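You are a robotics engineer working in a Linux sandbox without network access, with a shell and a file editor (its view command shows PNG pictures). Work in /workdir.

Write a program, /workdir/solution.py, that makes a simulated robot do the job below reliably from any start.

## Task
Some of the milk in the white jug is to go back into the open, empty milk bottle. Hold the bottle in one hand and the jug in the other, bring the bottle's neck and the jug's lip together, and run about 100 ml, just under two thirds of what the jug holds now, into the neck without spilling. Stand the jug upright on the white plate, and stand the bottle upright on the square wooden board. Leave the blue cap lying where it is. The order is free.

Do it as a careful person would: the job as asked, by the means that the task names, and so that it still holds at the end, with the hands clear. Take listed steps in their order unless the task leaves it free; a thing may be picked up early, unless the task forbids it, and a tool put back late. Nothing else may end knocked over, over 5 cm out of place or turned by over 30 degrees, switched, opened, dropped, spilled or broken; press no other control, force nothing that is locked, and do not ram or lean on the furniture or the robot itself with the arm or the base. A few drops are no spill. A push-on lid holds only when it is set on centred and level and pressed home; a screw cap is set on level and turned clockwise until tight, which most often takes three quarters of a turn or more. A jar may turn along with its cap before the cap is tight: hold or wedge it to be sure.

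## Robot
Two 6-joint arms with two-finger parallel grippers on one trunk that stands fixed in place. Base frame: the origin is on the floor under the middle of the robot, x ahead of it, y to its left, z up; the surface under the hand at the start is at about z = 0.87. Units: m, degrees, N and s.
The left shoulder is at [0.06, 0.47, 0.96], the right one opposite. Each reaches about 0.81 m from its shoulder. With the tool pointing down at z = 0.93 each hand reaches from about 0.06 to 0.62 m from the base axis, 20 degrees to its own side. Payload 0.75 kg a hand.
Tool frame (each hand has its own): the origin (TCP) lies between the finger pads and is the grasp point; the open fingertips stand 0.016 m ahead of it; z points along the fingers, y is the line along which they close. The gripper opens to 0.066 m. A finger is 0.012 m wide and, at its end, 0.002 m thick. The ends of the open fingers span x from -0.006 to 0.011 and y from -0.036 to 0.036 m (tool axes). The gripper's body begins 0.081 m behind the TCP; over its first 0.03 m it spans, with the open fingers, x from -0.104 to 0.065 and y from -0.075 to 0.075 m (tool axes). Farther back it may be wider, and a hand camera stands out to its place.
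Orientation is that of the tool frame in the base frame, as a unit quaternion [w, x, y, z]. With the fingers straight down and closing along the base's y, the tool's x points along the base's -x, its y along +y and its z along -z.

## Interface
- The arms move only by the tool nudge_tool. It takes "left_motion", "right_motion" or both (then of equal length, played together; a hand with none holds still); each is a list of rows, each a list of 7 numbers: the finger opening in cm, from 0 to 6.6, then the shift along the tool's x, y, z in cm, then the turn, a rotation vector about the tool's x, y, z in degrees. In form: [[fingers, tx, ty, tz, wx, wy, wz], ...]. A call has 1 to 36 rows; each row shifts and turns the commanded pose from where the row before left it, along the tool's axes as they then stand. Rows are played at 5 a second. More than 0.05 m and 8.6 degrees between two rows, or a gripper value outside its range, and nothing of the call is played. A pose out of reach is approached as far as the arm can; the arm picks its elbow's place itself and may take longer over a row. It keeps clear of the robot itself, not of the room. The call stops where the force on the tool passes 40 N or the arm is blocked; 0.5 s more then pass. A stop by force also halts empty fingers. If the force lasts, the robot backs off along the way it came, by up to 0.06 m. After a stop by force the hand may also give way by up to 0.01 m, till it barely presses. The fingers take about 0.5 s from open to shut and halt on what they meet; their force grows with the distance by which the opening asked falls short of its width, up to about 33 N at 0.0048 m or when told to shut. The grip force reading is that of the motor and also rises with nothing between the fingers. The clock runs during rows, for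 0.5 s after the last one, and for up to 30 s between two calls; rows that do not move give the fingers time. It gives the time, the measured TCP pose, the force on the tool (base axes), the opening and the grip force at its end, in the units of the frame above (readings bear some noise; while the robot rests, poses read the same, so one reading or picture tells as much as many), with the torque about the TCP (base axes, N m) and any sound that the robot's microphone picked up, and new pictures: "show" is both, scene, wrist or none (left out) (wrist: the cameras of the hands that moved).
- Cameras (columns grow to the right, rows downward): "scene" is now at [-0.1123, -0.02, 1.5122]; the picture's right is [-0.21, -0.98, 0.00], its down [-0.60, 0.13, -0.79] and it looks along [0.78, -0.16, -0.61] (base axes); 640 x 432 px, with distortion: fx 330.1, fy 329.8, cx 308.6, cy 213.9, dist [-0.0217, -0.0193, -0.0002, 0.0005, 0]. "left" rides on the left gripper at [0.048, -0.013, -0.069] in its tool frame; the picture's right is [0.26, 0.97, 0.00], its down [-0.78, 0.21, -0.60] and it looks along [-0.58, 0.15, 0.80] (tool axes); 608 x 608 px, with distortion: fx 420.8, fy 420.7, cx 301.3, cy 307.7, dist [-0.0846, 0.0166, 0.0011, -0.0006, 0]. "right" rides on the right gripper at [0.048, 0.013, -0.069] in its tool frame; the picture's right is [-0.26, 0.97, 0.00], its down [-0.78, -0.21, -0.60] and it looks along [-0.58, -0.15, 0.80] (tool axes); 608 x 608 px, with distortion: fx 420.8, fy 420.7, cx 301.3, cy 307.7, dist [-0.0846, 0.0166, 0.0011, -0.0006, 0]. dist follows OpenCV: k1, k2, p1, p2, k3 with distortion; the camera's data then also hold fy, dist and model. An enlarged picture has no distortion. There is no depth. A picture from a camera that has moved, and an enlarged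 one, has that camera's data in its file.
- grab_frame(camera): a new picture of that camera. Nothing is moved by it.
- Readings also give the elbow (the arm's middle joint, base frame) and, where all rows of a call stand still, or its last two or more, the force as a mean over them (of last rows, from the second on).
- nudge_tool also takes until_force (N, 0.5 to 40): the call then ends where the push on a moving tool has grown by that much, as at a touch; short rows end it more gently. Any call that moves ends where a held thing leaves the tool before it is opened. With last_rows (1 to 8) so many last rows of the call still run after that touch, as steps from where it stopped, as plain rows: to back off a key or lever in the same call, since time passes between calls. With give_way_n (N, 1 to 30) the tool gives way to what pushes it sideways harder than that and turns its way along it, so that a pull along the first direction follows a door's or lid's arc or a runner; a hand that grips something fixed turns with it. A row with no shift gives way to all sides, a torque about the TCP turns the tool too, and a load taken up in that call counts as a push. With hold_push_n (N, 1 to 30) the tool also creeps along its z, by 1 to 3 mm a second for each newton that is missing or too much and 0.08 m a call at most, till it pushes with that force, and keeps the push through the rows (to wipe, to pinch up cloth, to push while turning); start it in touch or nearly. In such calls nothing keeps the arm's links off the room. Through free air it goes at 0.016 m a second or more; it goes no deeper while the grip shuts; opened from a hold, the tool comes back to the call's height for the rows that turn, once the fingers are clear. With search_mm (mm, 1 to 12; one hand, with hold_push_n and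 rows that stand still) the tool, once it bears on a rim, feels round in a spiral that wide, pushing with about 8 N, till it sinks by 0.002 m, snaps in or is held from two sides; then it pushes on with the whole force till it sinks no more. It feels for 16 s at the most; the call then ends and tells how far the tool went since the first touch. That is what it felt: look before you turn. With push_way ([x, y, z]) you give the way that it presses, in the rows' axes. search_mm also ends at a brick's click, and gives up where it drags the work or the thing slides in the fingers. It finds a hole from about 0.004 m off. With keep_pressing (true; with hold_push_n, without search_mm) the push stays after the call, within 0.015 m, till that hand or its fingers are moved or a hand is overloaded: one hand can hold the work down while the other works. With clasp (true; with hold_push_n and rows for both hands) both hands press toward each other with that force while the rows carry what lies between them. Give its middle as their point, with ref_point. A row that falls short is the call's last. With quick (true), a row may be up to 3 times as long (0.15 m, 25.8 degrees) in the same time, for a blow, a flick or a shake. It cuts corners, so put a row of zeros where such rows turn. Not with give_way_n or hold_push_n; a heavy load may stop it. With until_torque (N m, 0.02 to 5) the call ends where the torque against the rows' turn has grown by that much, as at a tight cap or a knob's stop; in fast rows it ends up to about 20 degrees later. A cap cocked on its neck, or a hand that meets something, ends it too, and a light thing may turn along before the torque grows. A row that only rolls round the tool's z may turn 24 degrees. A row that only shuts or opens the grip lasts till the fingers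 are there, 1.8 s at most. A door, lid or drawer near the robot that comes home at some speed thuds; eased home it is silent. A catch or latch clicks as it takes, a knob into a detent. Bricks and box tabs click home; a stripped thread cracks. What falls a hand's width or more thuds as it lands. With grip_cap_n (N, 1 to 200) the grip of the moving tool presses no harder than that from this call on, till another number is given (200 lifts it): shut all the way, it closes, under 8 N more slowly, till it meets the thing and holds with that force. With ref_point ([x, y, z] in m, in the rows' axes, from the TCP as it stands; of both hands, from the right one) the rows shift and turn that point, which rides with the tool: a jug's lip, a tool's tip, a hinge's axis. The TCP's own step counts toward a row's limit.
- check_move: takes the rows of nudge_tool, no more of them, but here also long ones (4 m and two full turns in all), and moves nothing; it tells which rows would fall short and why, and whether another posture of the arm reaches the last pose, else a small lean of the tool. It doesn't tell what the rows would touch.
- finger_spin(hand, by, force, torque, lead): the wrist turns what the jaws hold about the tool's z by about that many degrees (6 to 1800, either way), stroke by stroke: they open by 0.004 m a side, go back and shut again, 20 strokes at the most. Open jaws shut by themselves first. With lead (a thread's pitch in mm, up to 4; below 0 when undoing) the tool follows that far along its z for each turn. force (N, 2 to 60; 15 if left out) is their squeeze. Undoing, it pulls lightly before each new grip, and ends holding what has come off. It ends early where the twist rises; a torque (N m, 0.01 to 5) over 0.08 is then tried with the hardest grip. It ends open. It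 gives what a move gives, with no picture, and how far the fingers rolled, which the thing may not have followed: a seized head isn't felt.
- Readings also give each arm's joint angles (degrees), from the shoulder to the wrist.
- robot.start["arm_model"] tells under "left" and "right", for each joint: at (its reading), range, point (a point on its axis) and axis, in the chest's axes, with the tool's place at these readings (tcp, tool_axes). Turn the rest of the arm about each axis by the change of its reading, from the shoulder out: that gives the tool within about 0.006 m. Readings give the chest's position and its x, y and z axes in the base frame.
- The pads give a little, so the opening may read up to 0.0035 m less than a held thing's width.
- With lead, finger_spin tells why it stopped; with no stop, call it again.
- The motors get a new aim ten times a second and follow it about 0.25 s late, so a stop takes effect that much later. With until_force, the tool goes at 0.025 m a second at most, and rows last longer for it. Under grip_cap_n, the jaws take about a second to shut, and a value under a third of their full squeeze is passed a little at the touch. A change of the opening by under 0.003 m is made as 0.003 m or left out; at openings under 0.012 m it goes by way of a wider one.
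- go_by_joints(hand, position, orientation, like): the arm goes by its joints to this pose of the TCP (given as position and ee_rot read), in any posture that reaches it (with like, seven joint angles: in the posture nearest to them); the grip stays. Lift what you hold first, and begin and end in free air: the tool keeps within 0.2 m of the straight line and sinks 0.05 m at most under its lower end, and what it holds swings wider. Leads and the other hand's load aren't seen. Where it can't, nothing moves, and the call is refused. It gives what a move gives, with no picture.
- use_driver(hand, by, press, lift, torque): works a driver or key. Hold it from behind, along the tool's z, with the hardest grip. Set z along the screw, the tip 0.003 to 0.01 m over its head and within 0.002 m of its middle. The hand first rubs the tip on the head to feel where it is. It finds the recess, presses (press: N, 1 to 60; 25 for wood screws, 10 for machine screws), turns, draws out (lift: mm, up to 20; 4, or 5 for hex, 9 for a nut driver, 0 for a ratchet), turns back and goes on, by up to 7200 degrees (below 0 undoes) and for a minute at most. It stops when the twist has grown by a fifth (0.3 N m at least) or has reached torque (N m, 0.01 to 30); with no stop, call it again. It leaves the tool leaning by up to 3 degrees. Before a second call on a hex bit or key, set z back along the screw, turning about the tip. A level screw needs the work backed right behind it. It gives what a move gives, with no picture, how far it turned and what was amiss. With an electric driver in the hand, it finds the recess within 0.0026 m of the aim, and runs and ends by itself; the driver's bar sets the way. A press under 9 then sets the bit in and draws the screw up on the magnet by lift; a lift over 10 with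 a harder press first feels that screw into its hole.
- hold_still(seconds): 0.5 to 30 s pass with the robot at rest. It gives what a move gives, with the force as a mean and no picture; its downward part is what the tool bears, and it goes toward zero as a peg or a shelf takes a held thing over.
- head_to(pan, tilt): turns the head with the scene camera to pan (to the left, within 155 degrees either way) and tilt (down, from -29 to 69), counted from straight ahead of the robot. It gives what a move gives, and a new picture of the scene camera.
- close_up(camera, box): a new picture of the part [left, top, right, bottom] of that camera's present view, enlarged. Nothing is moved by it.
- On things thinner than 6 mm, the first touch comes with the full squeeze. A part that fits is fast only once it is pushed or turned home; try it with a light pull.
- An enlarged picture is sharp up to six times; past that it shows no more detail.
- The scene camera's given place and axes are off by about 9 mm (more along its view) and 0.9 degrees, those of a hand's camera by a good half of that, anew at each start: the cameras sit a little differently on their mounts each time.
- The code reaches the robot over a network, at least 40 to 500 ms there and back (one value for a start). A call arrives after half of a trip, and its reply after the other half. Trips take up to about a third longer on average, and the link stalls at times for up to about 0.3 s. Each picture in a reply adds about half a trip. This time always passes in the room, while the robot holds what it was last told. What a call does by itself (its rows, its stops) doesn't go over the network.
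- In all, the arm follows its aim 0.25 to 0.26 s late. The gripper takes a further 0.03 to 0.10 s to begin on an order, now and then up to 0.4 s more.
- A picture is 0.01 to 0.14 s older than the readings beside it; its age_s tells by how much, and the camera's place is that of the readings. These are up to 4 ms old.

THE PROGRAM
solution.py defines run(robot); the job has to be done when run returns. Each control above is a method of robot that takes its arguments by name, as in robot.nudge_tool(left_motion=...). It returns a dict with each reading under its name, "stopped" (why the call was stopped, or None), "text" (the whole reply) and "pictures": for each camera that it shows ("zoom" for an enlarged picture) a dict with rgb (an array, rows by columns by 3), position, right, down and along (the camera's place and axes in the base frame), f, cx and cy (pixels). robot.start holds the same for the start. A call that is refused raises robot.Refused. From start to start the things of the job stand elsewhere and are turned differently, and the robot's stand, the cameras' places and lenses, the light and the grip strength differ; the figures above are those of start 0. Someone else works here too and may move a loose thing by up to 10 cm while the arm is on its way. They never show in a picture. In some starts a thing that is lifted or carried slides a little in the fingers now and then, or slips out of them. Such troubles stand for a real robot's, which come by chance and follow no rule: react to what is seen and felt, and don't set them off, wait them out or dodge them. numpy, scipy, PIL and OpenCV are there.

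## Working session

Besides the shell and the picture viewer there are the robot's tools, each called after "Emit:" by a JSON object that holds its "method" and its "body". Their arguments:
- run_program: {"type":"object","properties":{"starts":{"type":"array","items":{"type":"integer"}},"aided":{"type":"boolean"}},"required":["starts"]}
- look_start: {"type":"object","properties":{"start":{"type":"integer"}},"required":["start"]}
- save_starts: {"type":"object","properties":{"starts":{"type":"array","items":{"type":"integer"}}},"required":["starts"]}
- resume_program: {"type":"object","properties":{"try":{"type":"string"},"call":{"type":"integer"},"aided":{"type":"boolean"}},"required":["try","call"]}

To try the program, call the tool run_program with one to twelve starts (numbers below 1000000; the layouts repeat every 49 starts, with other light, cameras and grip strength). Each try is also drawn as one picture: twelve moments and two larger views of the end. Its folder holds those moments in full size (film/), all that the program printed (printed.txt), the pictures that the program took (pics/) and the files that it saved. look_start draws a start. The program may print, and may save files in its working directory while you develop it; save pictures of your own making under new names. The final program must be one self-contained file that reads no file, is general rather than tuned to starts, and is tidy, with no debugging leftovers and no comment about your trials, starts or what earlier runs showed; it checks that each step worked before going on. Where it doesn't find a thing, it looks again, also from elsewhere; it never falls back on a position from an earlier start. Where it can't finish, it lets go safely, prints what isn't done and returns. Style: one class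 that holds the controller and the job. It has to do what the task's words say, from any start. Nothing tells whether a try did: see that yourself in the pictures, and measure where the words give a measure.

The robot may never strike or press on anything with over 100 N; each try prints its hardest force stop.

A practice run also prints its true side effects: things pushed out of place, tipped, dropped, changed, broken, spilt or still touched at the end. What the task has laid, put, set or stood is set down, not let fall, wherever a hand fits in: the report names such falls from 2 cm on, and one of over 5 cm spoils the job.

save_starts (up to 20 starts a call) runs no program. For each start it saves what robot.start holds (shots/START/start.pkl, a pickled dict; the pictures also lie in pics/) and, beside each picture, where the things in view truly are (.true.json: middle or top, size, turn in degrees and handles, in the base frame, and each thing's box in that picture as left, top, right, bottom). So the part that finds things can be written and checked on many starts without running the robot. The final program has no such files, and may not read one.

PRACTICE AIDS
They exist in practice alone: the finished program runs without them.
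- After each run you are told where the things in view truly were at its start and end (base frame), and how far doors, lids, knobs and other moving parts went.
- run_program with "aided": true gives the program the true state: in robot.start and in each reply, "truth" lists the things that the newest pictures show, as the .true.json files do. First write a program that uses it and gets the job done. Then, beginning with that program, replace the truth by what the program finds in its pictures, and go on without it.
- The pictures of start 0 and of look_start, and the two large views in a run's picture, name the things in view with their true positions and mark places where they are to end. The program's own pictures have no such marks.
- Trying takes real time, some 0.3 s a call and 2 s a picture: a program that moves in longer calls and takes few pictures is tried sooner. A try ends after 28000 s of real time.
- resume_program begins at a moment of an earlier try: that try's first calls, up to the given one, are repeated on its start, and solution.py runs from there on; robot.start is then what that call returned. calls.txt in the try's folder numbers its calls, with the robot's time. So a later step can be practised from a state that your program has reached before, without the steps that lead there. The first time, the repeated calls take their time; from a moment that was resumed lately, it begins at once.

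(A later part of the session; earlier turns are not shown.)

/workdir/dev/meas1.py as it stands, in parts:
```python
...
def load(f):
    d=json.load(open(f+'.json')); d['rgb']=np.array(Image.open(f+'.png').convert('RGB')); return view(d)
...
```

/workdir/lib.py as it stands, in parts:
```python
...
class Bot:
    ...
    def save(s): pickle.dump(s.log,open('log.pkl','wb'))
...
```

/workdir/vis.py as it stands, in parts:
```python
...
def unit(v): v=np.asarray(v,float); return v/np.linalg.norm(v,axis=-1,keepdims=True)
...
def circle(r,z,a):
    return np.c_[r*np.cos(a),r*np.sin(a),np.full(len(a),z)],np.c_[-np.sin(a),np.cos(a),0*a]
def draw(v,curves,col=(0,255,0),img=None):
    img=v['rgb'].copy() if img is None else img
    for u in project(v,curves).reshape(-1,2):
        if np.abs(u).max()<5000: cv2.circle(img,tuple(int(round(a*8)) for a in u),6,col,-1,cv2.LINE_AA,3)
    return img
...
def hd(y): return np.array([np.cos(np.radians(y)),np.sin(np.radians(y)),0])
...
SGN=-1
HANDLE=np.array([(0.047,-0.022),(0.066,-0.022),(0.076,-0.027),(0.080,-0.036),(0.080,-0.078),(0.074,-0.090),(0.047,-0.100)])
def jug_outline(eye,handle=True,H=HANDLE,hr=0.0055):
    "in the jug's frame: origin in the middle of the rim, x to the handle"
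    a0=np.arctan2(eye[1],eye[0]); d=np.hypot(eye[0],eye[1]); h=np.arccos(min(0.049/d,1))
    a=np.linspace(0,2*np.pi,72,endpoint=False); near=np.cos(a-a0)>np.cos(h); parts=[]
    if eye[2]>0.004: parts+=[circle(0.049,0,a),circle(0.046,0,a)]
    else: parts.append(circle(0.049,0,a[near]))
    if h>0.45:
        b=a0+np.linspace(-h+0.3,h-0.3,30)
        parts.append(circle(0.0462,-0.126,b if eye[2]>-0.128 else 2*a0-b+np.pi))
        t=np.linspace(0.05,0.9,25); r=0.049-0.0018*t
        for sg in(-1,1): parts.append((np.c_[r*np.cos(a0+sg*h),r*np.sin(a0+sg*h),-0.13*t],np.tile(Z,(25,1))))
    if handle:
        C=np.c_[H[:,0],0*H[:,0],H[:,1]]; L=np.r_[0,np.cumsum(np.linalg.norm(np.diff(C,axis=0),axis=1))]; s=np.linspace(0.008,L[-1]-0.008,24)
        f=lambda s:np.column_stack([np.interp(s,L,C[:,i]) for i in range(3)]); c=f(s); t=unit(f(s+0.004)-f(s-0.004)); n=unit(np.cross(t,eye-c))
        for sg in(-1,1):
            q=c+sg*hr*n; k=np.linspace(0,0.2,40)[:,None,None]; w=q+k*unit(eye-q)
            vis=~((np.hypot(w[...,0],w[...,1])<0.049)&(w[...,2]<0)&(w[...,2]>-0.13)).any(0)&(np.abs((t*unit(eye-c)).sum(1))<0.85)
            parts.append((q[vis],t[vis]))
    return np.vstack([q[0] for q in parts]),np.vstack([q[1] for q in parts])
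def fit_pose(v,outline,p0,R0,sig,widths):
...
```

View /workdir/dev/v2.png

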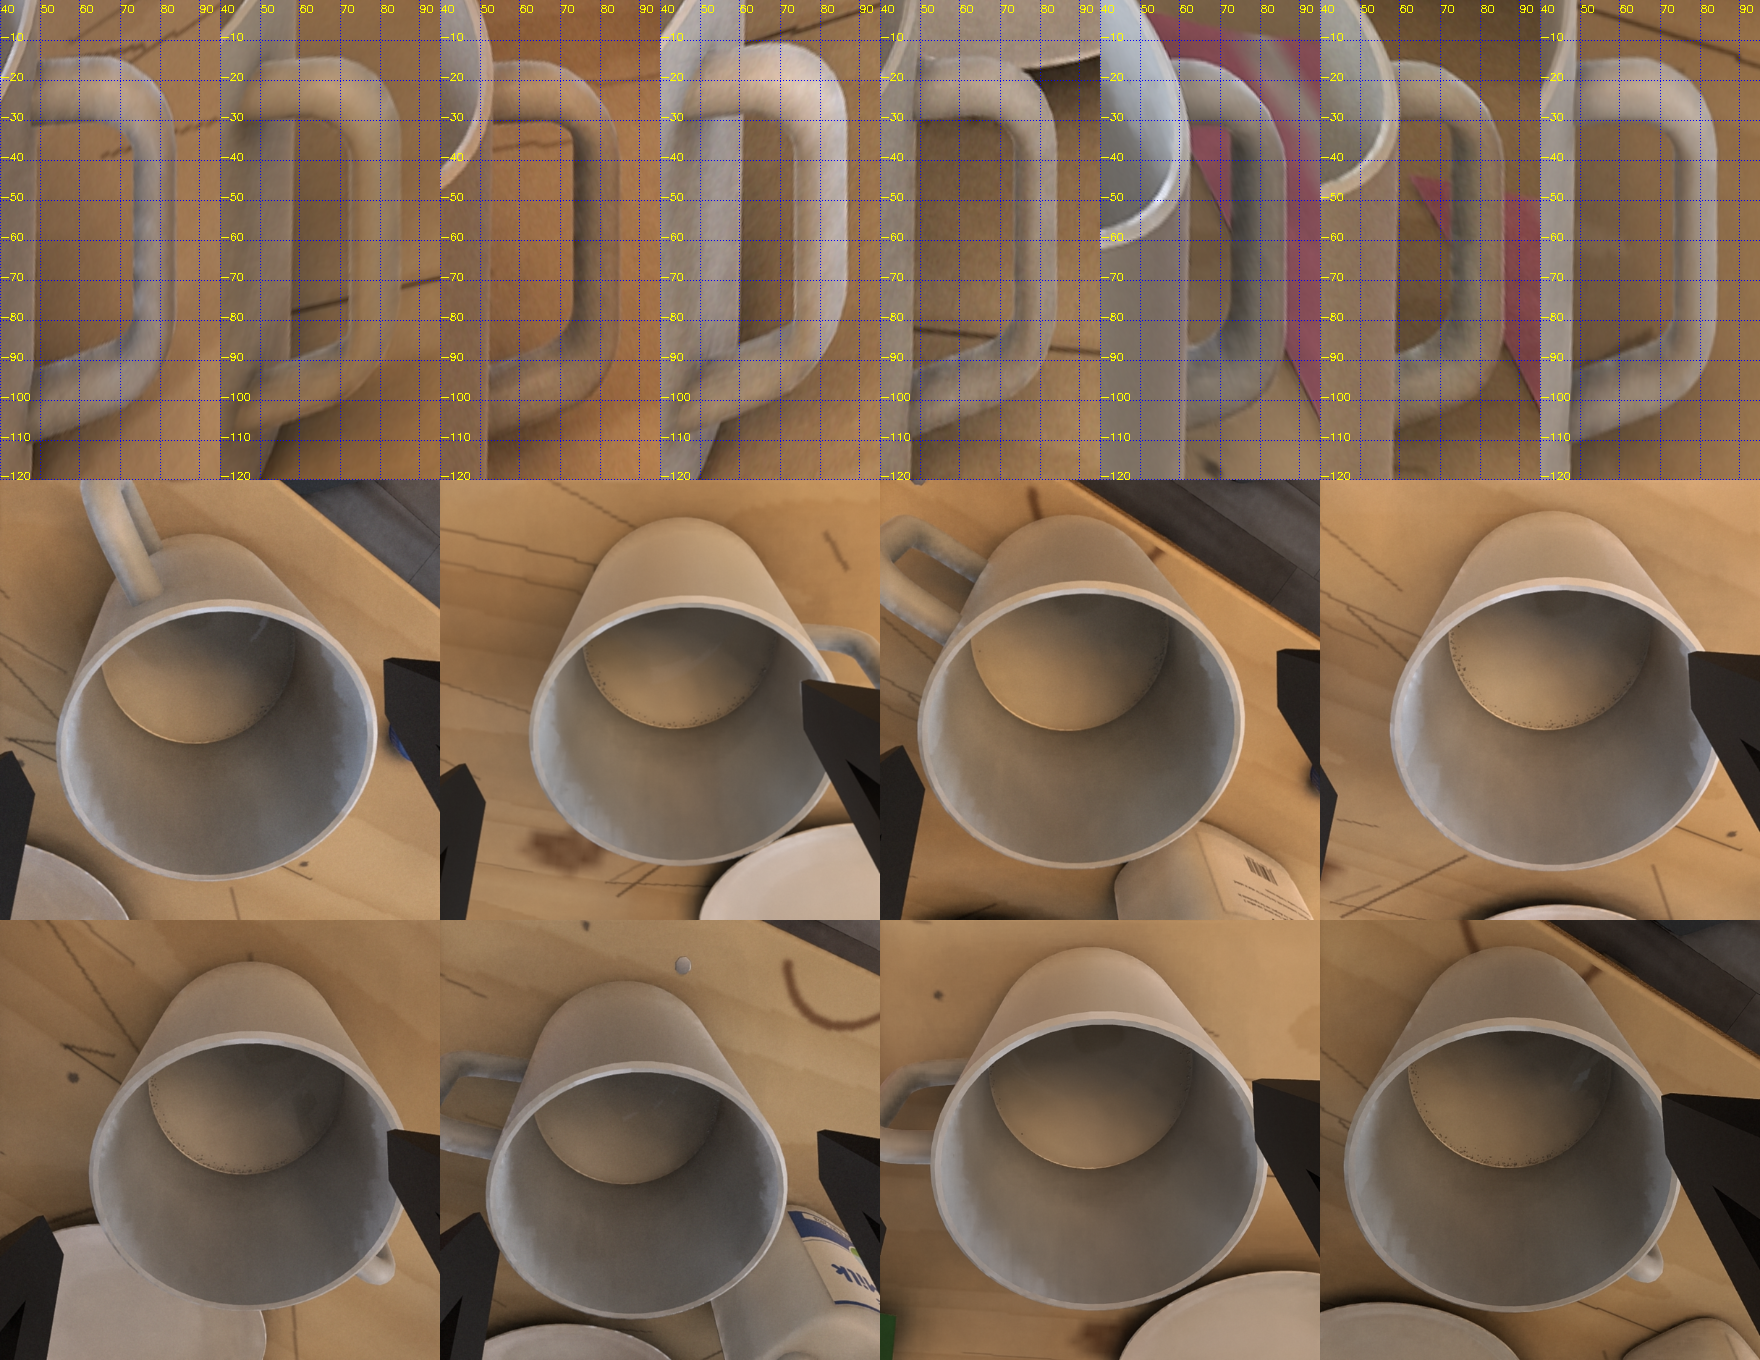

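```bash
cd /workdir; python3 - <<'EOF'
s=open('vis.py').read()
s=s.replace("HANDLE=np.array([(0.047,-0.022),(0.066,-0.022),(0.076,-0.027),(0.080,-0.036),(0.080,-0.078),(0.074,-0.090),(0.047,-0.100)])","HANDLE=np.array([(0.047,-0.0225),(0.066,-0.0222),(0.0745,-0.0265),(0.0785,-0.035),(0.0785,-0.080),(0.0755,-0.088),(0.069,-0.0935),(0.047,-0.101)])").replace("hr=0.0055","hr=0.0052")
open('vis.py','w').write(s)
EOF
cat > dev/meas4.py <<'EOF'
import sys; sys.path.insert(0,'/workdir'); sys.path.insert(0,'/workdir/dev')
from meas2 import *; from lib import rot
from scipy.optimize import least_squares
def square(e):
    t=np.linspace(-0.07,0.07,20); P=[];T=[]
    for k in range(4):
        a=hd(90*k); b=hd(90*k+90); P.append(0.08*a+t[:,None]*b); T.append(np.tile(b,(20,1)))
        if a@e>0.08: P.append(0.08*a+t[:,None]*b-0.018*Z); T.append(T[-1])
    return np.vstack(P),np.vstack(T)
D=[];ims=[]
for s in (1,2,8,10,21,29,30,36):
    T={t['name']:t for t in json.load(open(f'shots/{s}/pics/000_scene.true.json'))['things']}; J=T['plastic water jug']; B=T['milk bottle']; Pl=T['side plate']; Bo=T['veneered panel']
    f=f'runs/009_start{s}/pics/00%d_zoom'; v=load(f%1); jug=np.r_[J['centre'][:2],1.0]-0.0195*hd(J['yaw']); W=(80,30,10,5,3,3)
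    pj,R,i=fit_pose(v,jug_outline,jug,rot(Z,J['yaw']),[.015]*3+[.02,.02,.03],W); yj=np.degrees(np.arctan2(R[1,0],R[0,0]))-J['yaw']
    pn,R,i2=fit_pose(load(f%2),neck_outline,np.r_[B['centre'][:2],1.113],np.eye(3),[.015]*3+[.01,.01,1e-5],W)
    v=load(f%4); pp,R,i3=fit_pose(v,lambda e:circle(0.1,0,np.linspace(0,6.283,100)),np.r_[Pl['centre'][:2],0.89],np.eye(3),[.015]*3+[.01,.01,1e-5],W); ims.append(cv2.resize(draw(v,i3['P']),(480,326)))
    v=load(f%5); pb,R,i4=fit_pose(v,square,np.r_[Bo['centre'][:2],0.888],rot(Z,Bo['yaw']),[.015]*3+[.01,.01,.02],W); ims.append(cv2.resize(draw(v,i4['P']),(480,326)))
    print(s,'%.2f %.2f %.2f %.2f'%(i['score'],i2['score'],i3['score'],i4['score']),'yaw err %.1f'%yj)
    D.append((v['eye'],np.array([pj,pn,pp,pb]),J,B,Pl,Bo))
def res(x):
    r=[]
    for k,(e,P,J,B,Pl,Bo) in enumerate(D):
        c=x[8+6*k:14+6*k]; Q=Rot.from_rotvec(c[3:]).as_matrix()
        W=e+c[:3]+((P-e)*np.r_[x[:3],1.0][:,None])@Q.T
        Tr=np.array([np.r_[J['centre'][:2],1.0]-x[3]*hd(J['yaw']),np.r_[B['centre'][:2],1.113+x[6]]+x[4]*hd(B['yaw'])+x[5]*hd(B['yaw']+90),np.r_[Pl['centre'][:2],0.89+x[7]],np.r_[Bo['centre'][:2],0.888]])
        d=W-Tr; u=unit(Tr-e); al=(d*u).sum(1,keepdims=True); r+=[((d-al*u)/0.001).ravel(),al.ravel()/0.003,c[:3]/0.015,c[3:]/0.01]
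    return np.concatenate(r+[x[6:8]/0.002])
o=least_squares(res,np.r_[1,1,1,0.0195,0,0,0,0,np.zeros(48)],loss='soft_l1'); print(o.x[:8],o.cost); print(o.x[8:].reshape(-1,6))
Image.fromarray(np.vstack([np.hstack(ims[:4]),np.hstack(ims[4:8])])).save('dev/v.png')
EOF
python3 dev/meas4.py
```

```text
1 0.57 0.62 0.81 0.50 yaw err -0.1
2 0.59 0.74 0.83 0.53 yaw err -0.7
8 0.63 0.26 0.53 0.47 yaw err -0.5
10 0.62 0.80 0.84 0.46 yaw err -2.0
21 0.56 0.65 0.62 0.53 yaw err -0.7
29 0.62 0.72 0.53 0.48 yaw err -0.9
30 0.60 0.70 0.82 0.49 yaw err -0.7
36 0.55 0.66 0.81 0.40 yaw err -0.1
[ 1.0188  1.0309  0.9979  0.0184  0.0003 -0.0006 -0.0037  0.0002] 40.88577539791254
[[ 0.0032  0.0024 -0.0054 -0.0025  0.0022  0.0072]
 [-0.0101  0.0072  0.0171  0.0125 -0.0002 -0.0024]
 [-0.0106  0.0038  0.003   0.0083 -0.0092  0.0121]
 [ 0.0056  0.002  -0.0005 -0.0003 -0.0054  0.018 ]
 [ 0.0111  0.0021  0.0061 -0.0139  0.0201 -0.0011]
 [ 0.0013 -0.0067  0.0079  0.0025  0.0045  0.0086]
 [ 0.0141 -0.0006 -0.0099 -0.004  -0.0048  0.0061]
 [ 0.0209 -0.0029 -0.0188  0.0155  0.0081 -0.0148]]
```

View /workdir/dev/v.png

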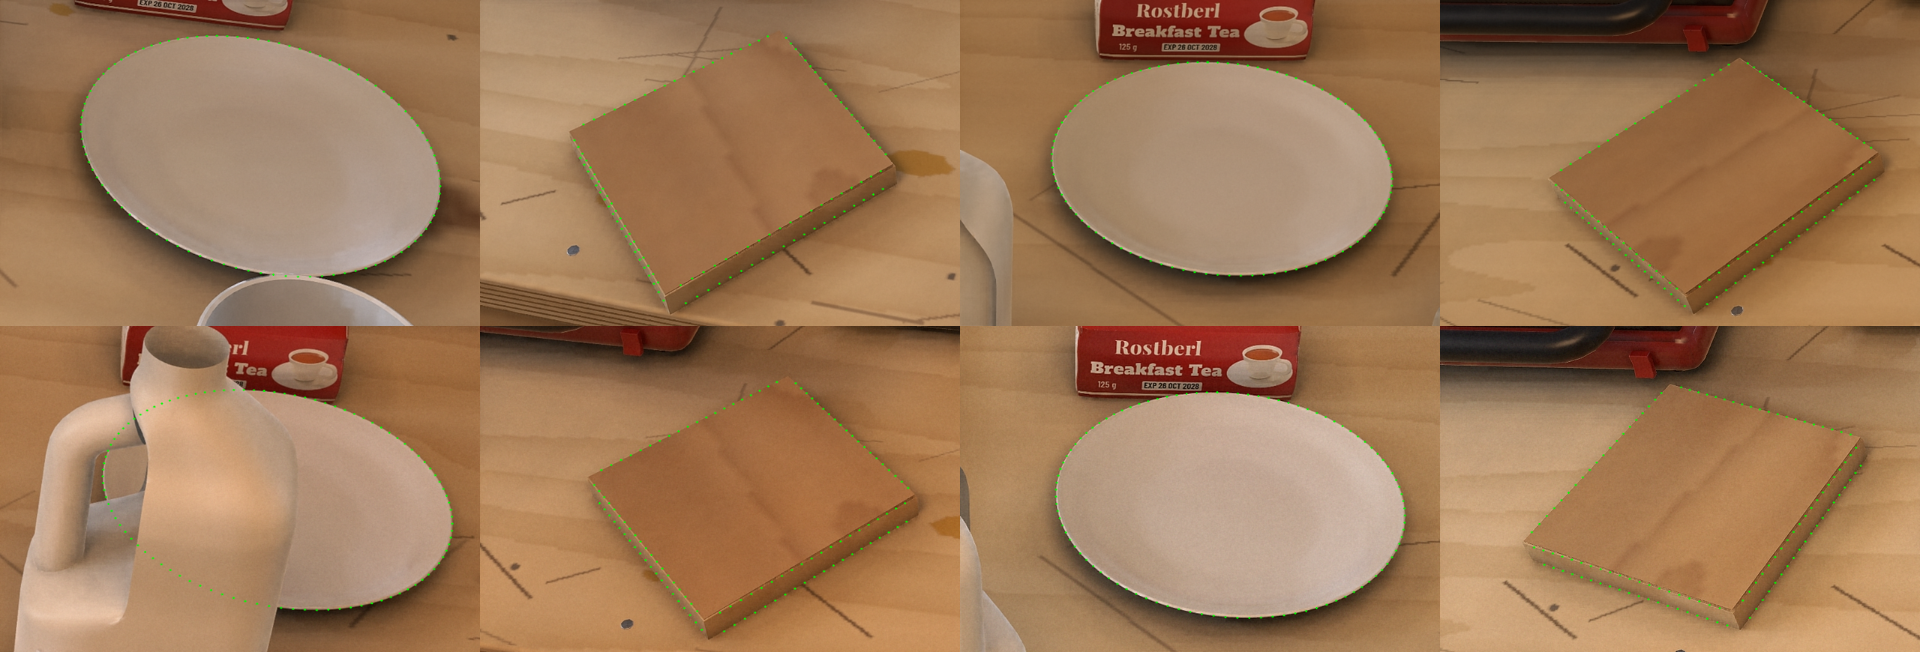

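```bash
cd /workdir && ls -la . dev runs && cat lib.py
```

```text
.:
total 56
drwxr-xr-x  8 agent agent 4096 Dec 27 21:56 .
drwxr-xr-x 22 root  root  4096 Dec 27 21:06 ..
drwxr-xr-x  2 agent agent 4096 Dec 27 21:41 __pycache__
drwxr-xr-x  2 agent agent 4096 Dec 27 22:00 dev
-rw-r--r--  1 agent agent 5917 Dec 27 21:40 lib.py
drwxr-xr-x  2 agent agent 4096 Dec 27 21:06 pics
drwxr-xr-x 15 agent agent 4096 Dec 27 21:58 runs
drwxr-xr-x 51 agent agent 4096 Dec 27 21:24 shots
-rw-r--r--  1 agent agent  637 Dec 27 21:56 solution.py
drwxr-xr-x  3 agent agent 4096 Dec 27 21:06 start0
-rw-r--r--  1 agent agent 7801 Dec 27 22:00 vis.py

dev:
total 23596
drwxr-xr-x 2 agent agent    4096 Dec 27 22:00 .
drwxr-xr-x 8 agent agent    4096 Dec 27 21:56 ..
-rw-r--r-- 1 agent agent    2383 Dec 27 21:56 cfg.py
-rw-r--r-- 1 agent agent    2572 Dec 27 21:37 fing.py
-rw-r--r-- 1 agent agent    3293 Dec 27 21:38 fing2.py
-rw-r--r-- 1 agent agent 4850895 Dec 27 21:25 m0.png
-rw-r--r-- 1 agent agent 4943407 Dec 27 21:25 m12.png
-rw-r--r-- 1 agent agent 4781307 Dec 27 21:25 m24.png
-rw-r--r-- 1 agent agent 4850869 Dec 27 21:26 m36.png
-rw-r--r-- 1 agent agent  453046 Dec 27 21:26 m48.png
-rw-r--r-- 1 agent agent    1769 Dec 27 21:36 meas1.py
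-rw-r--r-- 1 agent agent    1848 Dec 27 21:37 meas2.py
-rw-r--r-- 1 agent agent    1509 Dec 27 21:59 meas3.py
-rw-r--r-- 1 agent agent    2352 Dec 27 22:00 meas4.py
-rw-r--r-- 1 agent agent     556 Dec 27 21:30 mont.py
-rw-r--r-- 1 agent agent    1069 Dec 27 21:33 reach.py
-rw-r--r-- 1 agent agent     582 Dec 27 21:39 t1.py
-rw-r--r-- 1 agent agent 1520397 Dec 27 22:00 v.png
-rw-r--r-- 1 agent agent 2696796 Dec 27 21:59 v2.png

runs:
total 60
drwxr-xr-x 15 agent agent 4096 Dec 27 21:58 .
drwxr-xr-x  8 agent agent 4096 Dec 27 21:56 ..
drwxr-xr-x  4 agent agent 4096 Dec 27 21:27 004_start0
drwxr-xr-x  4 agent agent 4096 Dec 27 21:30 005_start0
drwxr-xr-x  4 agent agent 4096 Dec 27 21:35 006_start20
drwxr-xr-x  4 agent agent 4096 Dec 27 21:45 007_start20
drwxr-xr-x  4 agent agent 4096 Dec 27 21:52 008_start20
drwxr-xr-x  4 agent agent 4096 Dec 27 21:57 009_start1
drwxr-xr-x  4 agent agent 4096 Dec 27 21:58 009_start10
drwxr-xr-x  4 agent agent 4096 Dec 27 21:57 009_start2
drwxr-xr-x  4 agent agent 4096 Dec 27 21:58 009_start21
drwxr-xr-x  4 agent agent 4096 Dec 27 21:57 009_start29
drwxr-xr-x  4 agent agent 4096 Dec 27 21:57 009_start30
drwxr-xr-x  4 agent agent 4096 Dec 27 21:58 009_start36
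drwxr-xr-x  4 agent agent 4096 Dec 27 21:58 009_start8
import numpy as np, pickle, json
from scipy.spatial.transform import Rotation as Rot
Z=np.array([0,0,1.0])
def unit(v): v=np.asarray(v,float); return v/np.linalg.norm(v)
def rot(axis,deg): return Rot.from_rotvec(unit(axis)*np.radians(deg)).as_matrix()
def quat2R(q): return Rot.from_quat([q[1],q[2],q[3],q[0]]).as_matrix()
def R2quat(R): q=Rot.from_matrix(R).as_quat(); return [float(q[3]),float(q[0]),float(q[1]),float(q[2])]
def hd(yaw): return np.array([np.cos(np.radians(yaw)),np.sin(np.radians(yaw)),0])
def toolR(yaw,pitch,roll=0):
    "z heads to yaw, pitched down; roll 0: camera beneath, 180: on top"
    z=hd(yaw)*np.cos(np.radians(pitch))-Z*np.sin(np.radians(pitch)); y=hd(yaw+90)
    return np.column_stack([np.cross(y,z),y,z])@rot(Z,roll)
J=[0,1,3,4,5,6]
class Arm:
    def __init__(s,start,hand):
        m=start['arm_model'][hand]; c=np.array(start['chest position']); A=np.array(start['chest axes']).T
        s.at=np.array(m['at'])[J]; s.axis=np.array([unit(A@np.array(m['axis'][i])) for i in J]); s.pt=np.array([c+A@np.array(m['point'][i]) for i in J])
        s.lim=np.array(m['range'])[J]; s.p0=c+A@np.array(m['tcp']); s.R0=Rot.from_matrix(A@np.array(m['tool_axes']).T).as_matrix()
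    def fk(s,q,full=False):
        R=np.eye(3);t=np.zeros(3);ax=[];pt=[]
        for a,p,d in zip(s.axis,s.pt,np.radians(q-s.at)):
            ax.append(R@a);pt.append(R@p+t)
            Q=Rot.from_rotvec(a*d).as_matrix(); t=t+R@(p-Q@p); R=R@Q
        if full: return R@s.p0+t,R@s.R0,np.array(ax),np.array(pt)
        return R@s.p0+t,R@s.R0
    def ik(s,p,R,q,n=60):
        q=np.array(q,float)
        for i in range(n):
            p1,R1,ax,pt=s.fk(q,True)
            e=np.r_[p-p1,0.2*Rot.from_matrix(R@R1.T).as_rotvec()]
            if np.linalg.norm(e)<1e-4: break
            Jm=np.vstack([np.cross(ax,p1-pt).T,0.2*ax.T])
            dq=np.degrees(np.linalg.solve(Jm.T@Jm+1e-4*np.eye(6),Jm.T@e))
            dq*=min(1,20/np.abs(dq).max())
            q=np.clip(q+dq,s.lim[:,0],s.lim[:,1])
        return q,np.linalg.norm(e)
class Bot:
    def __init__(s,robot):
        s.r=robot; s.s=robot.start; s.f={'left':6.6,'right':6.6}; s.log=[]
        s.truth={}
        s.upd(robot.start)
    def upd(s,r):
        if 'left_position' in r: s.s=r
        for t in r.get('truth',[]) or []: s.truth[t['name']]=t
        s.log.append({k:(v if k!='pictures' else v) for k,v in r.items()})
        return r
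    def pose(s,h): return np.array(s.s[h+'_position']),quat2R(s.s[h+'_ee_rot'])
    def q(s,h): return np.array(s.s[h+'_joint angles'])[J]
    def play(s,h,poses,**kw):
        p,R=s.pose(h); rows=[]
        for p1,R1 in poses:
            rows.append([float(x) for x in [s.f[h],*(100*R.T@(p1-p)),*np.degrees(Rot.from_matrix(R.T@R1).as_rotvec())]]); p,R=p1,R1
        for i in range(0,len(rows),36):
            r=s.upd(s.r.nudge_tool(**{h+'_motion':rows[i:i+36]},**kw))
            if r['stopped']: print('STOP',r['stopped']); break
            for l in r['text'].split('\n'):
                if 'out of reach' in l or 'sound' in l: print(l)
        return r
    def move(s,h,p1,R1=None,step=0.03,ang=7,ref=None,fix=0,**kw):
        p0,R0=s.pose(h)
        if R1 is None: R1=R0
        ref=np.zeros(3) if ref is None else ref
        rv=Rot.from_matrix(R0.T@R1).as_rotvec()
        n=int(max(1,np.ceil(np.linalg.norm(p1-p0)/step),np.ceil(np.degrees(np.linalg.norm(rv))/ang)))
        a,b=p0+R0@ref,p1+R1@ref; poses=[]
        for t in np.arange(1,n+1)/n:
            R=R0@Rot.from_rotvec(rv*t).as_matrix(); poses.append((a+(b-a)*t-R@ref,R))
        r=s.play(h,poses,**kw)
        for i in range(fix):
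            p,R=s.pose(h)
            if np.linalg.norm(p-p1)<0.0015: break
            r=s.play(h,[(p1,R1)])
        return r
    def joints(s,h,arm,q1,**kw):
        q0=s.q(h); ts=np.linspace(0,1,200); P=[arm.fk(q0+(q1-q0)*t) for t in ts]
        c=np.cumsum([0]+[max(np.linalg.norm(a[0]-b[0])/0.035,np.degrees(Rot.from_matrix(a[1].T@b[1]).magnitude())/7.5) for a,b in zip(P,P[1:])])
        n=int(np.ceil(c[-1])); 
        return s.play(h,[arm.fk(q0+(q1-q0)*np.interp(k*c[-1]/n,c,ts)) for k in range(1,n+1)],**kw)
    def grip(s,h,f,n=3,**kw):
        s.f[h]=f; return s.upd(s.r.nudge_tool(**{h+'_motion':[[f,0,0,0,0,0,0]]*n},**kw))
    def grab(s,c): return s.upd(s.r.grab_frame(camera=c))['pictures'][c]
    def zoom(s,cam,c,P,half):
        d=np.array(P)-c['position']; z=d@c['along']; u=c['cx']+c['f']*(d@c['right'])/z; v=c['cy']+c['f']*(d@c['down'])/z; hw=half*c['f']/z
        H,W=c['rgb'].shape[:2]; hh=hw*H/W
        b=[max(0,int(u-hw)),max(0,int(v-hh)),min(W,int(u+hw)),min(H,int(v+hh))]
        return s.upd(s.r.close_up(camera=cam,box=b))['pictures']['zoom']
    def show(s,tag,h,name=None):
        p,R=s.pose(h); t=s.truth.get(name,{})
        print(tag,len(s.log)-1,'t',s.s['time'],np.round(p,4),'q',s.q(h),'w',s.s[h+'_width'],'gf',s.s[h+'_gripper_force'],'F',s.s[h+'_wrist_force'],{k:v for k,v in t.items() if k not in('name','size')})
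    def save(s): pickle.dump(s.log,open('log.pkl','wb'))
from vis import view,project,fit_pose,jug_outline,neck_outline,calibrate,draw,rays
import cv2
class Bot2(Bot):
    def __init__(s,robot,start=None):
        super().__init__(robot); st=start or robot.start; s.mount={}; s.arm={h:Arm(st,h) for h in('left','right')}; s.n=0; s.sc=view(st['pictures']['scene'])
        for h in('left','right'):
            s.mount[h]=calibrate(st['pictures'][h],np.array(st[h+'_position']),quat2R(st[h+'_ee_rot']),st[h+'_width'])[:2]
    def fixv(s,h,pic):
        v=view(pic); p,R=s.pose(h); v['eye']=p+R@s.mount[h][0]; v['R']=R@s.mount[h][1]; return v
    def look(s,h): return s.fixv(h,s.grab(h))
    def szoom(s,P,half): return view(s.zoom('scene',s.sc,P,half))
    def dump(s,v,P,tag):
        s.n+=1; cv2.imwrite('d%02d_%s.png'%(s.n,tag),draw(v,P)[...,::-1] if P is not None else v['rgb'][...,::-1])
def tilt(R): return np.degrees(np.arccos(np.clip(R[2,2],-1,1)))
```

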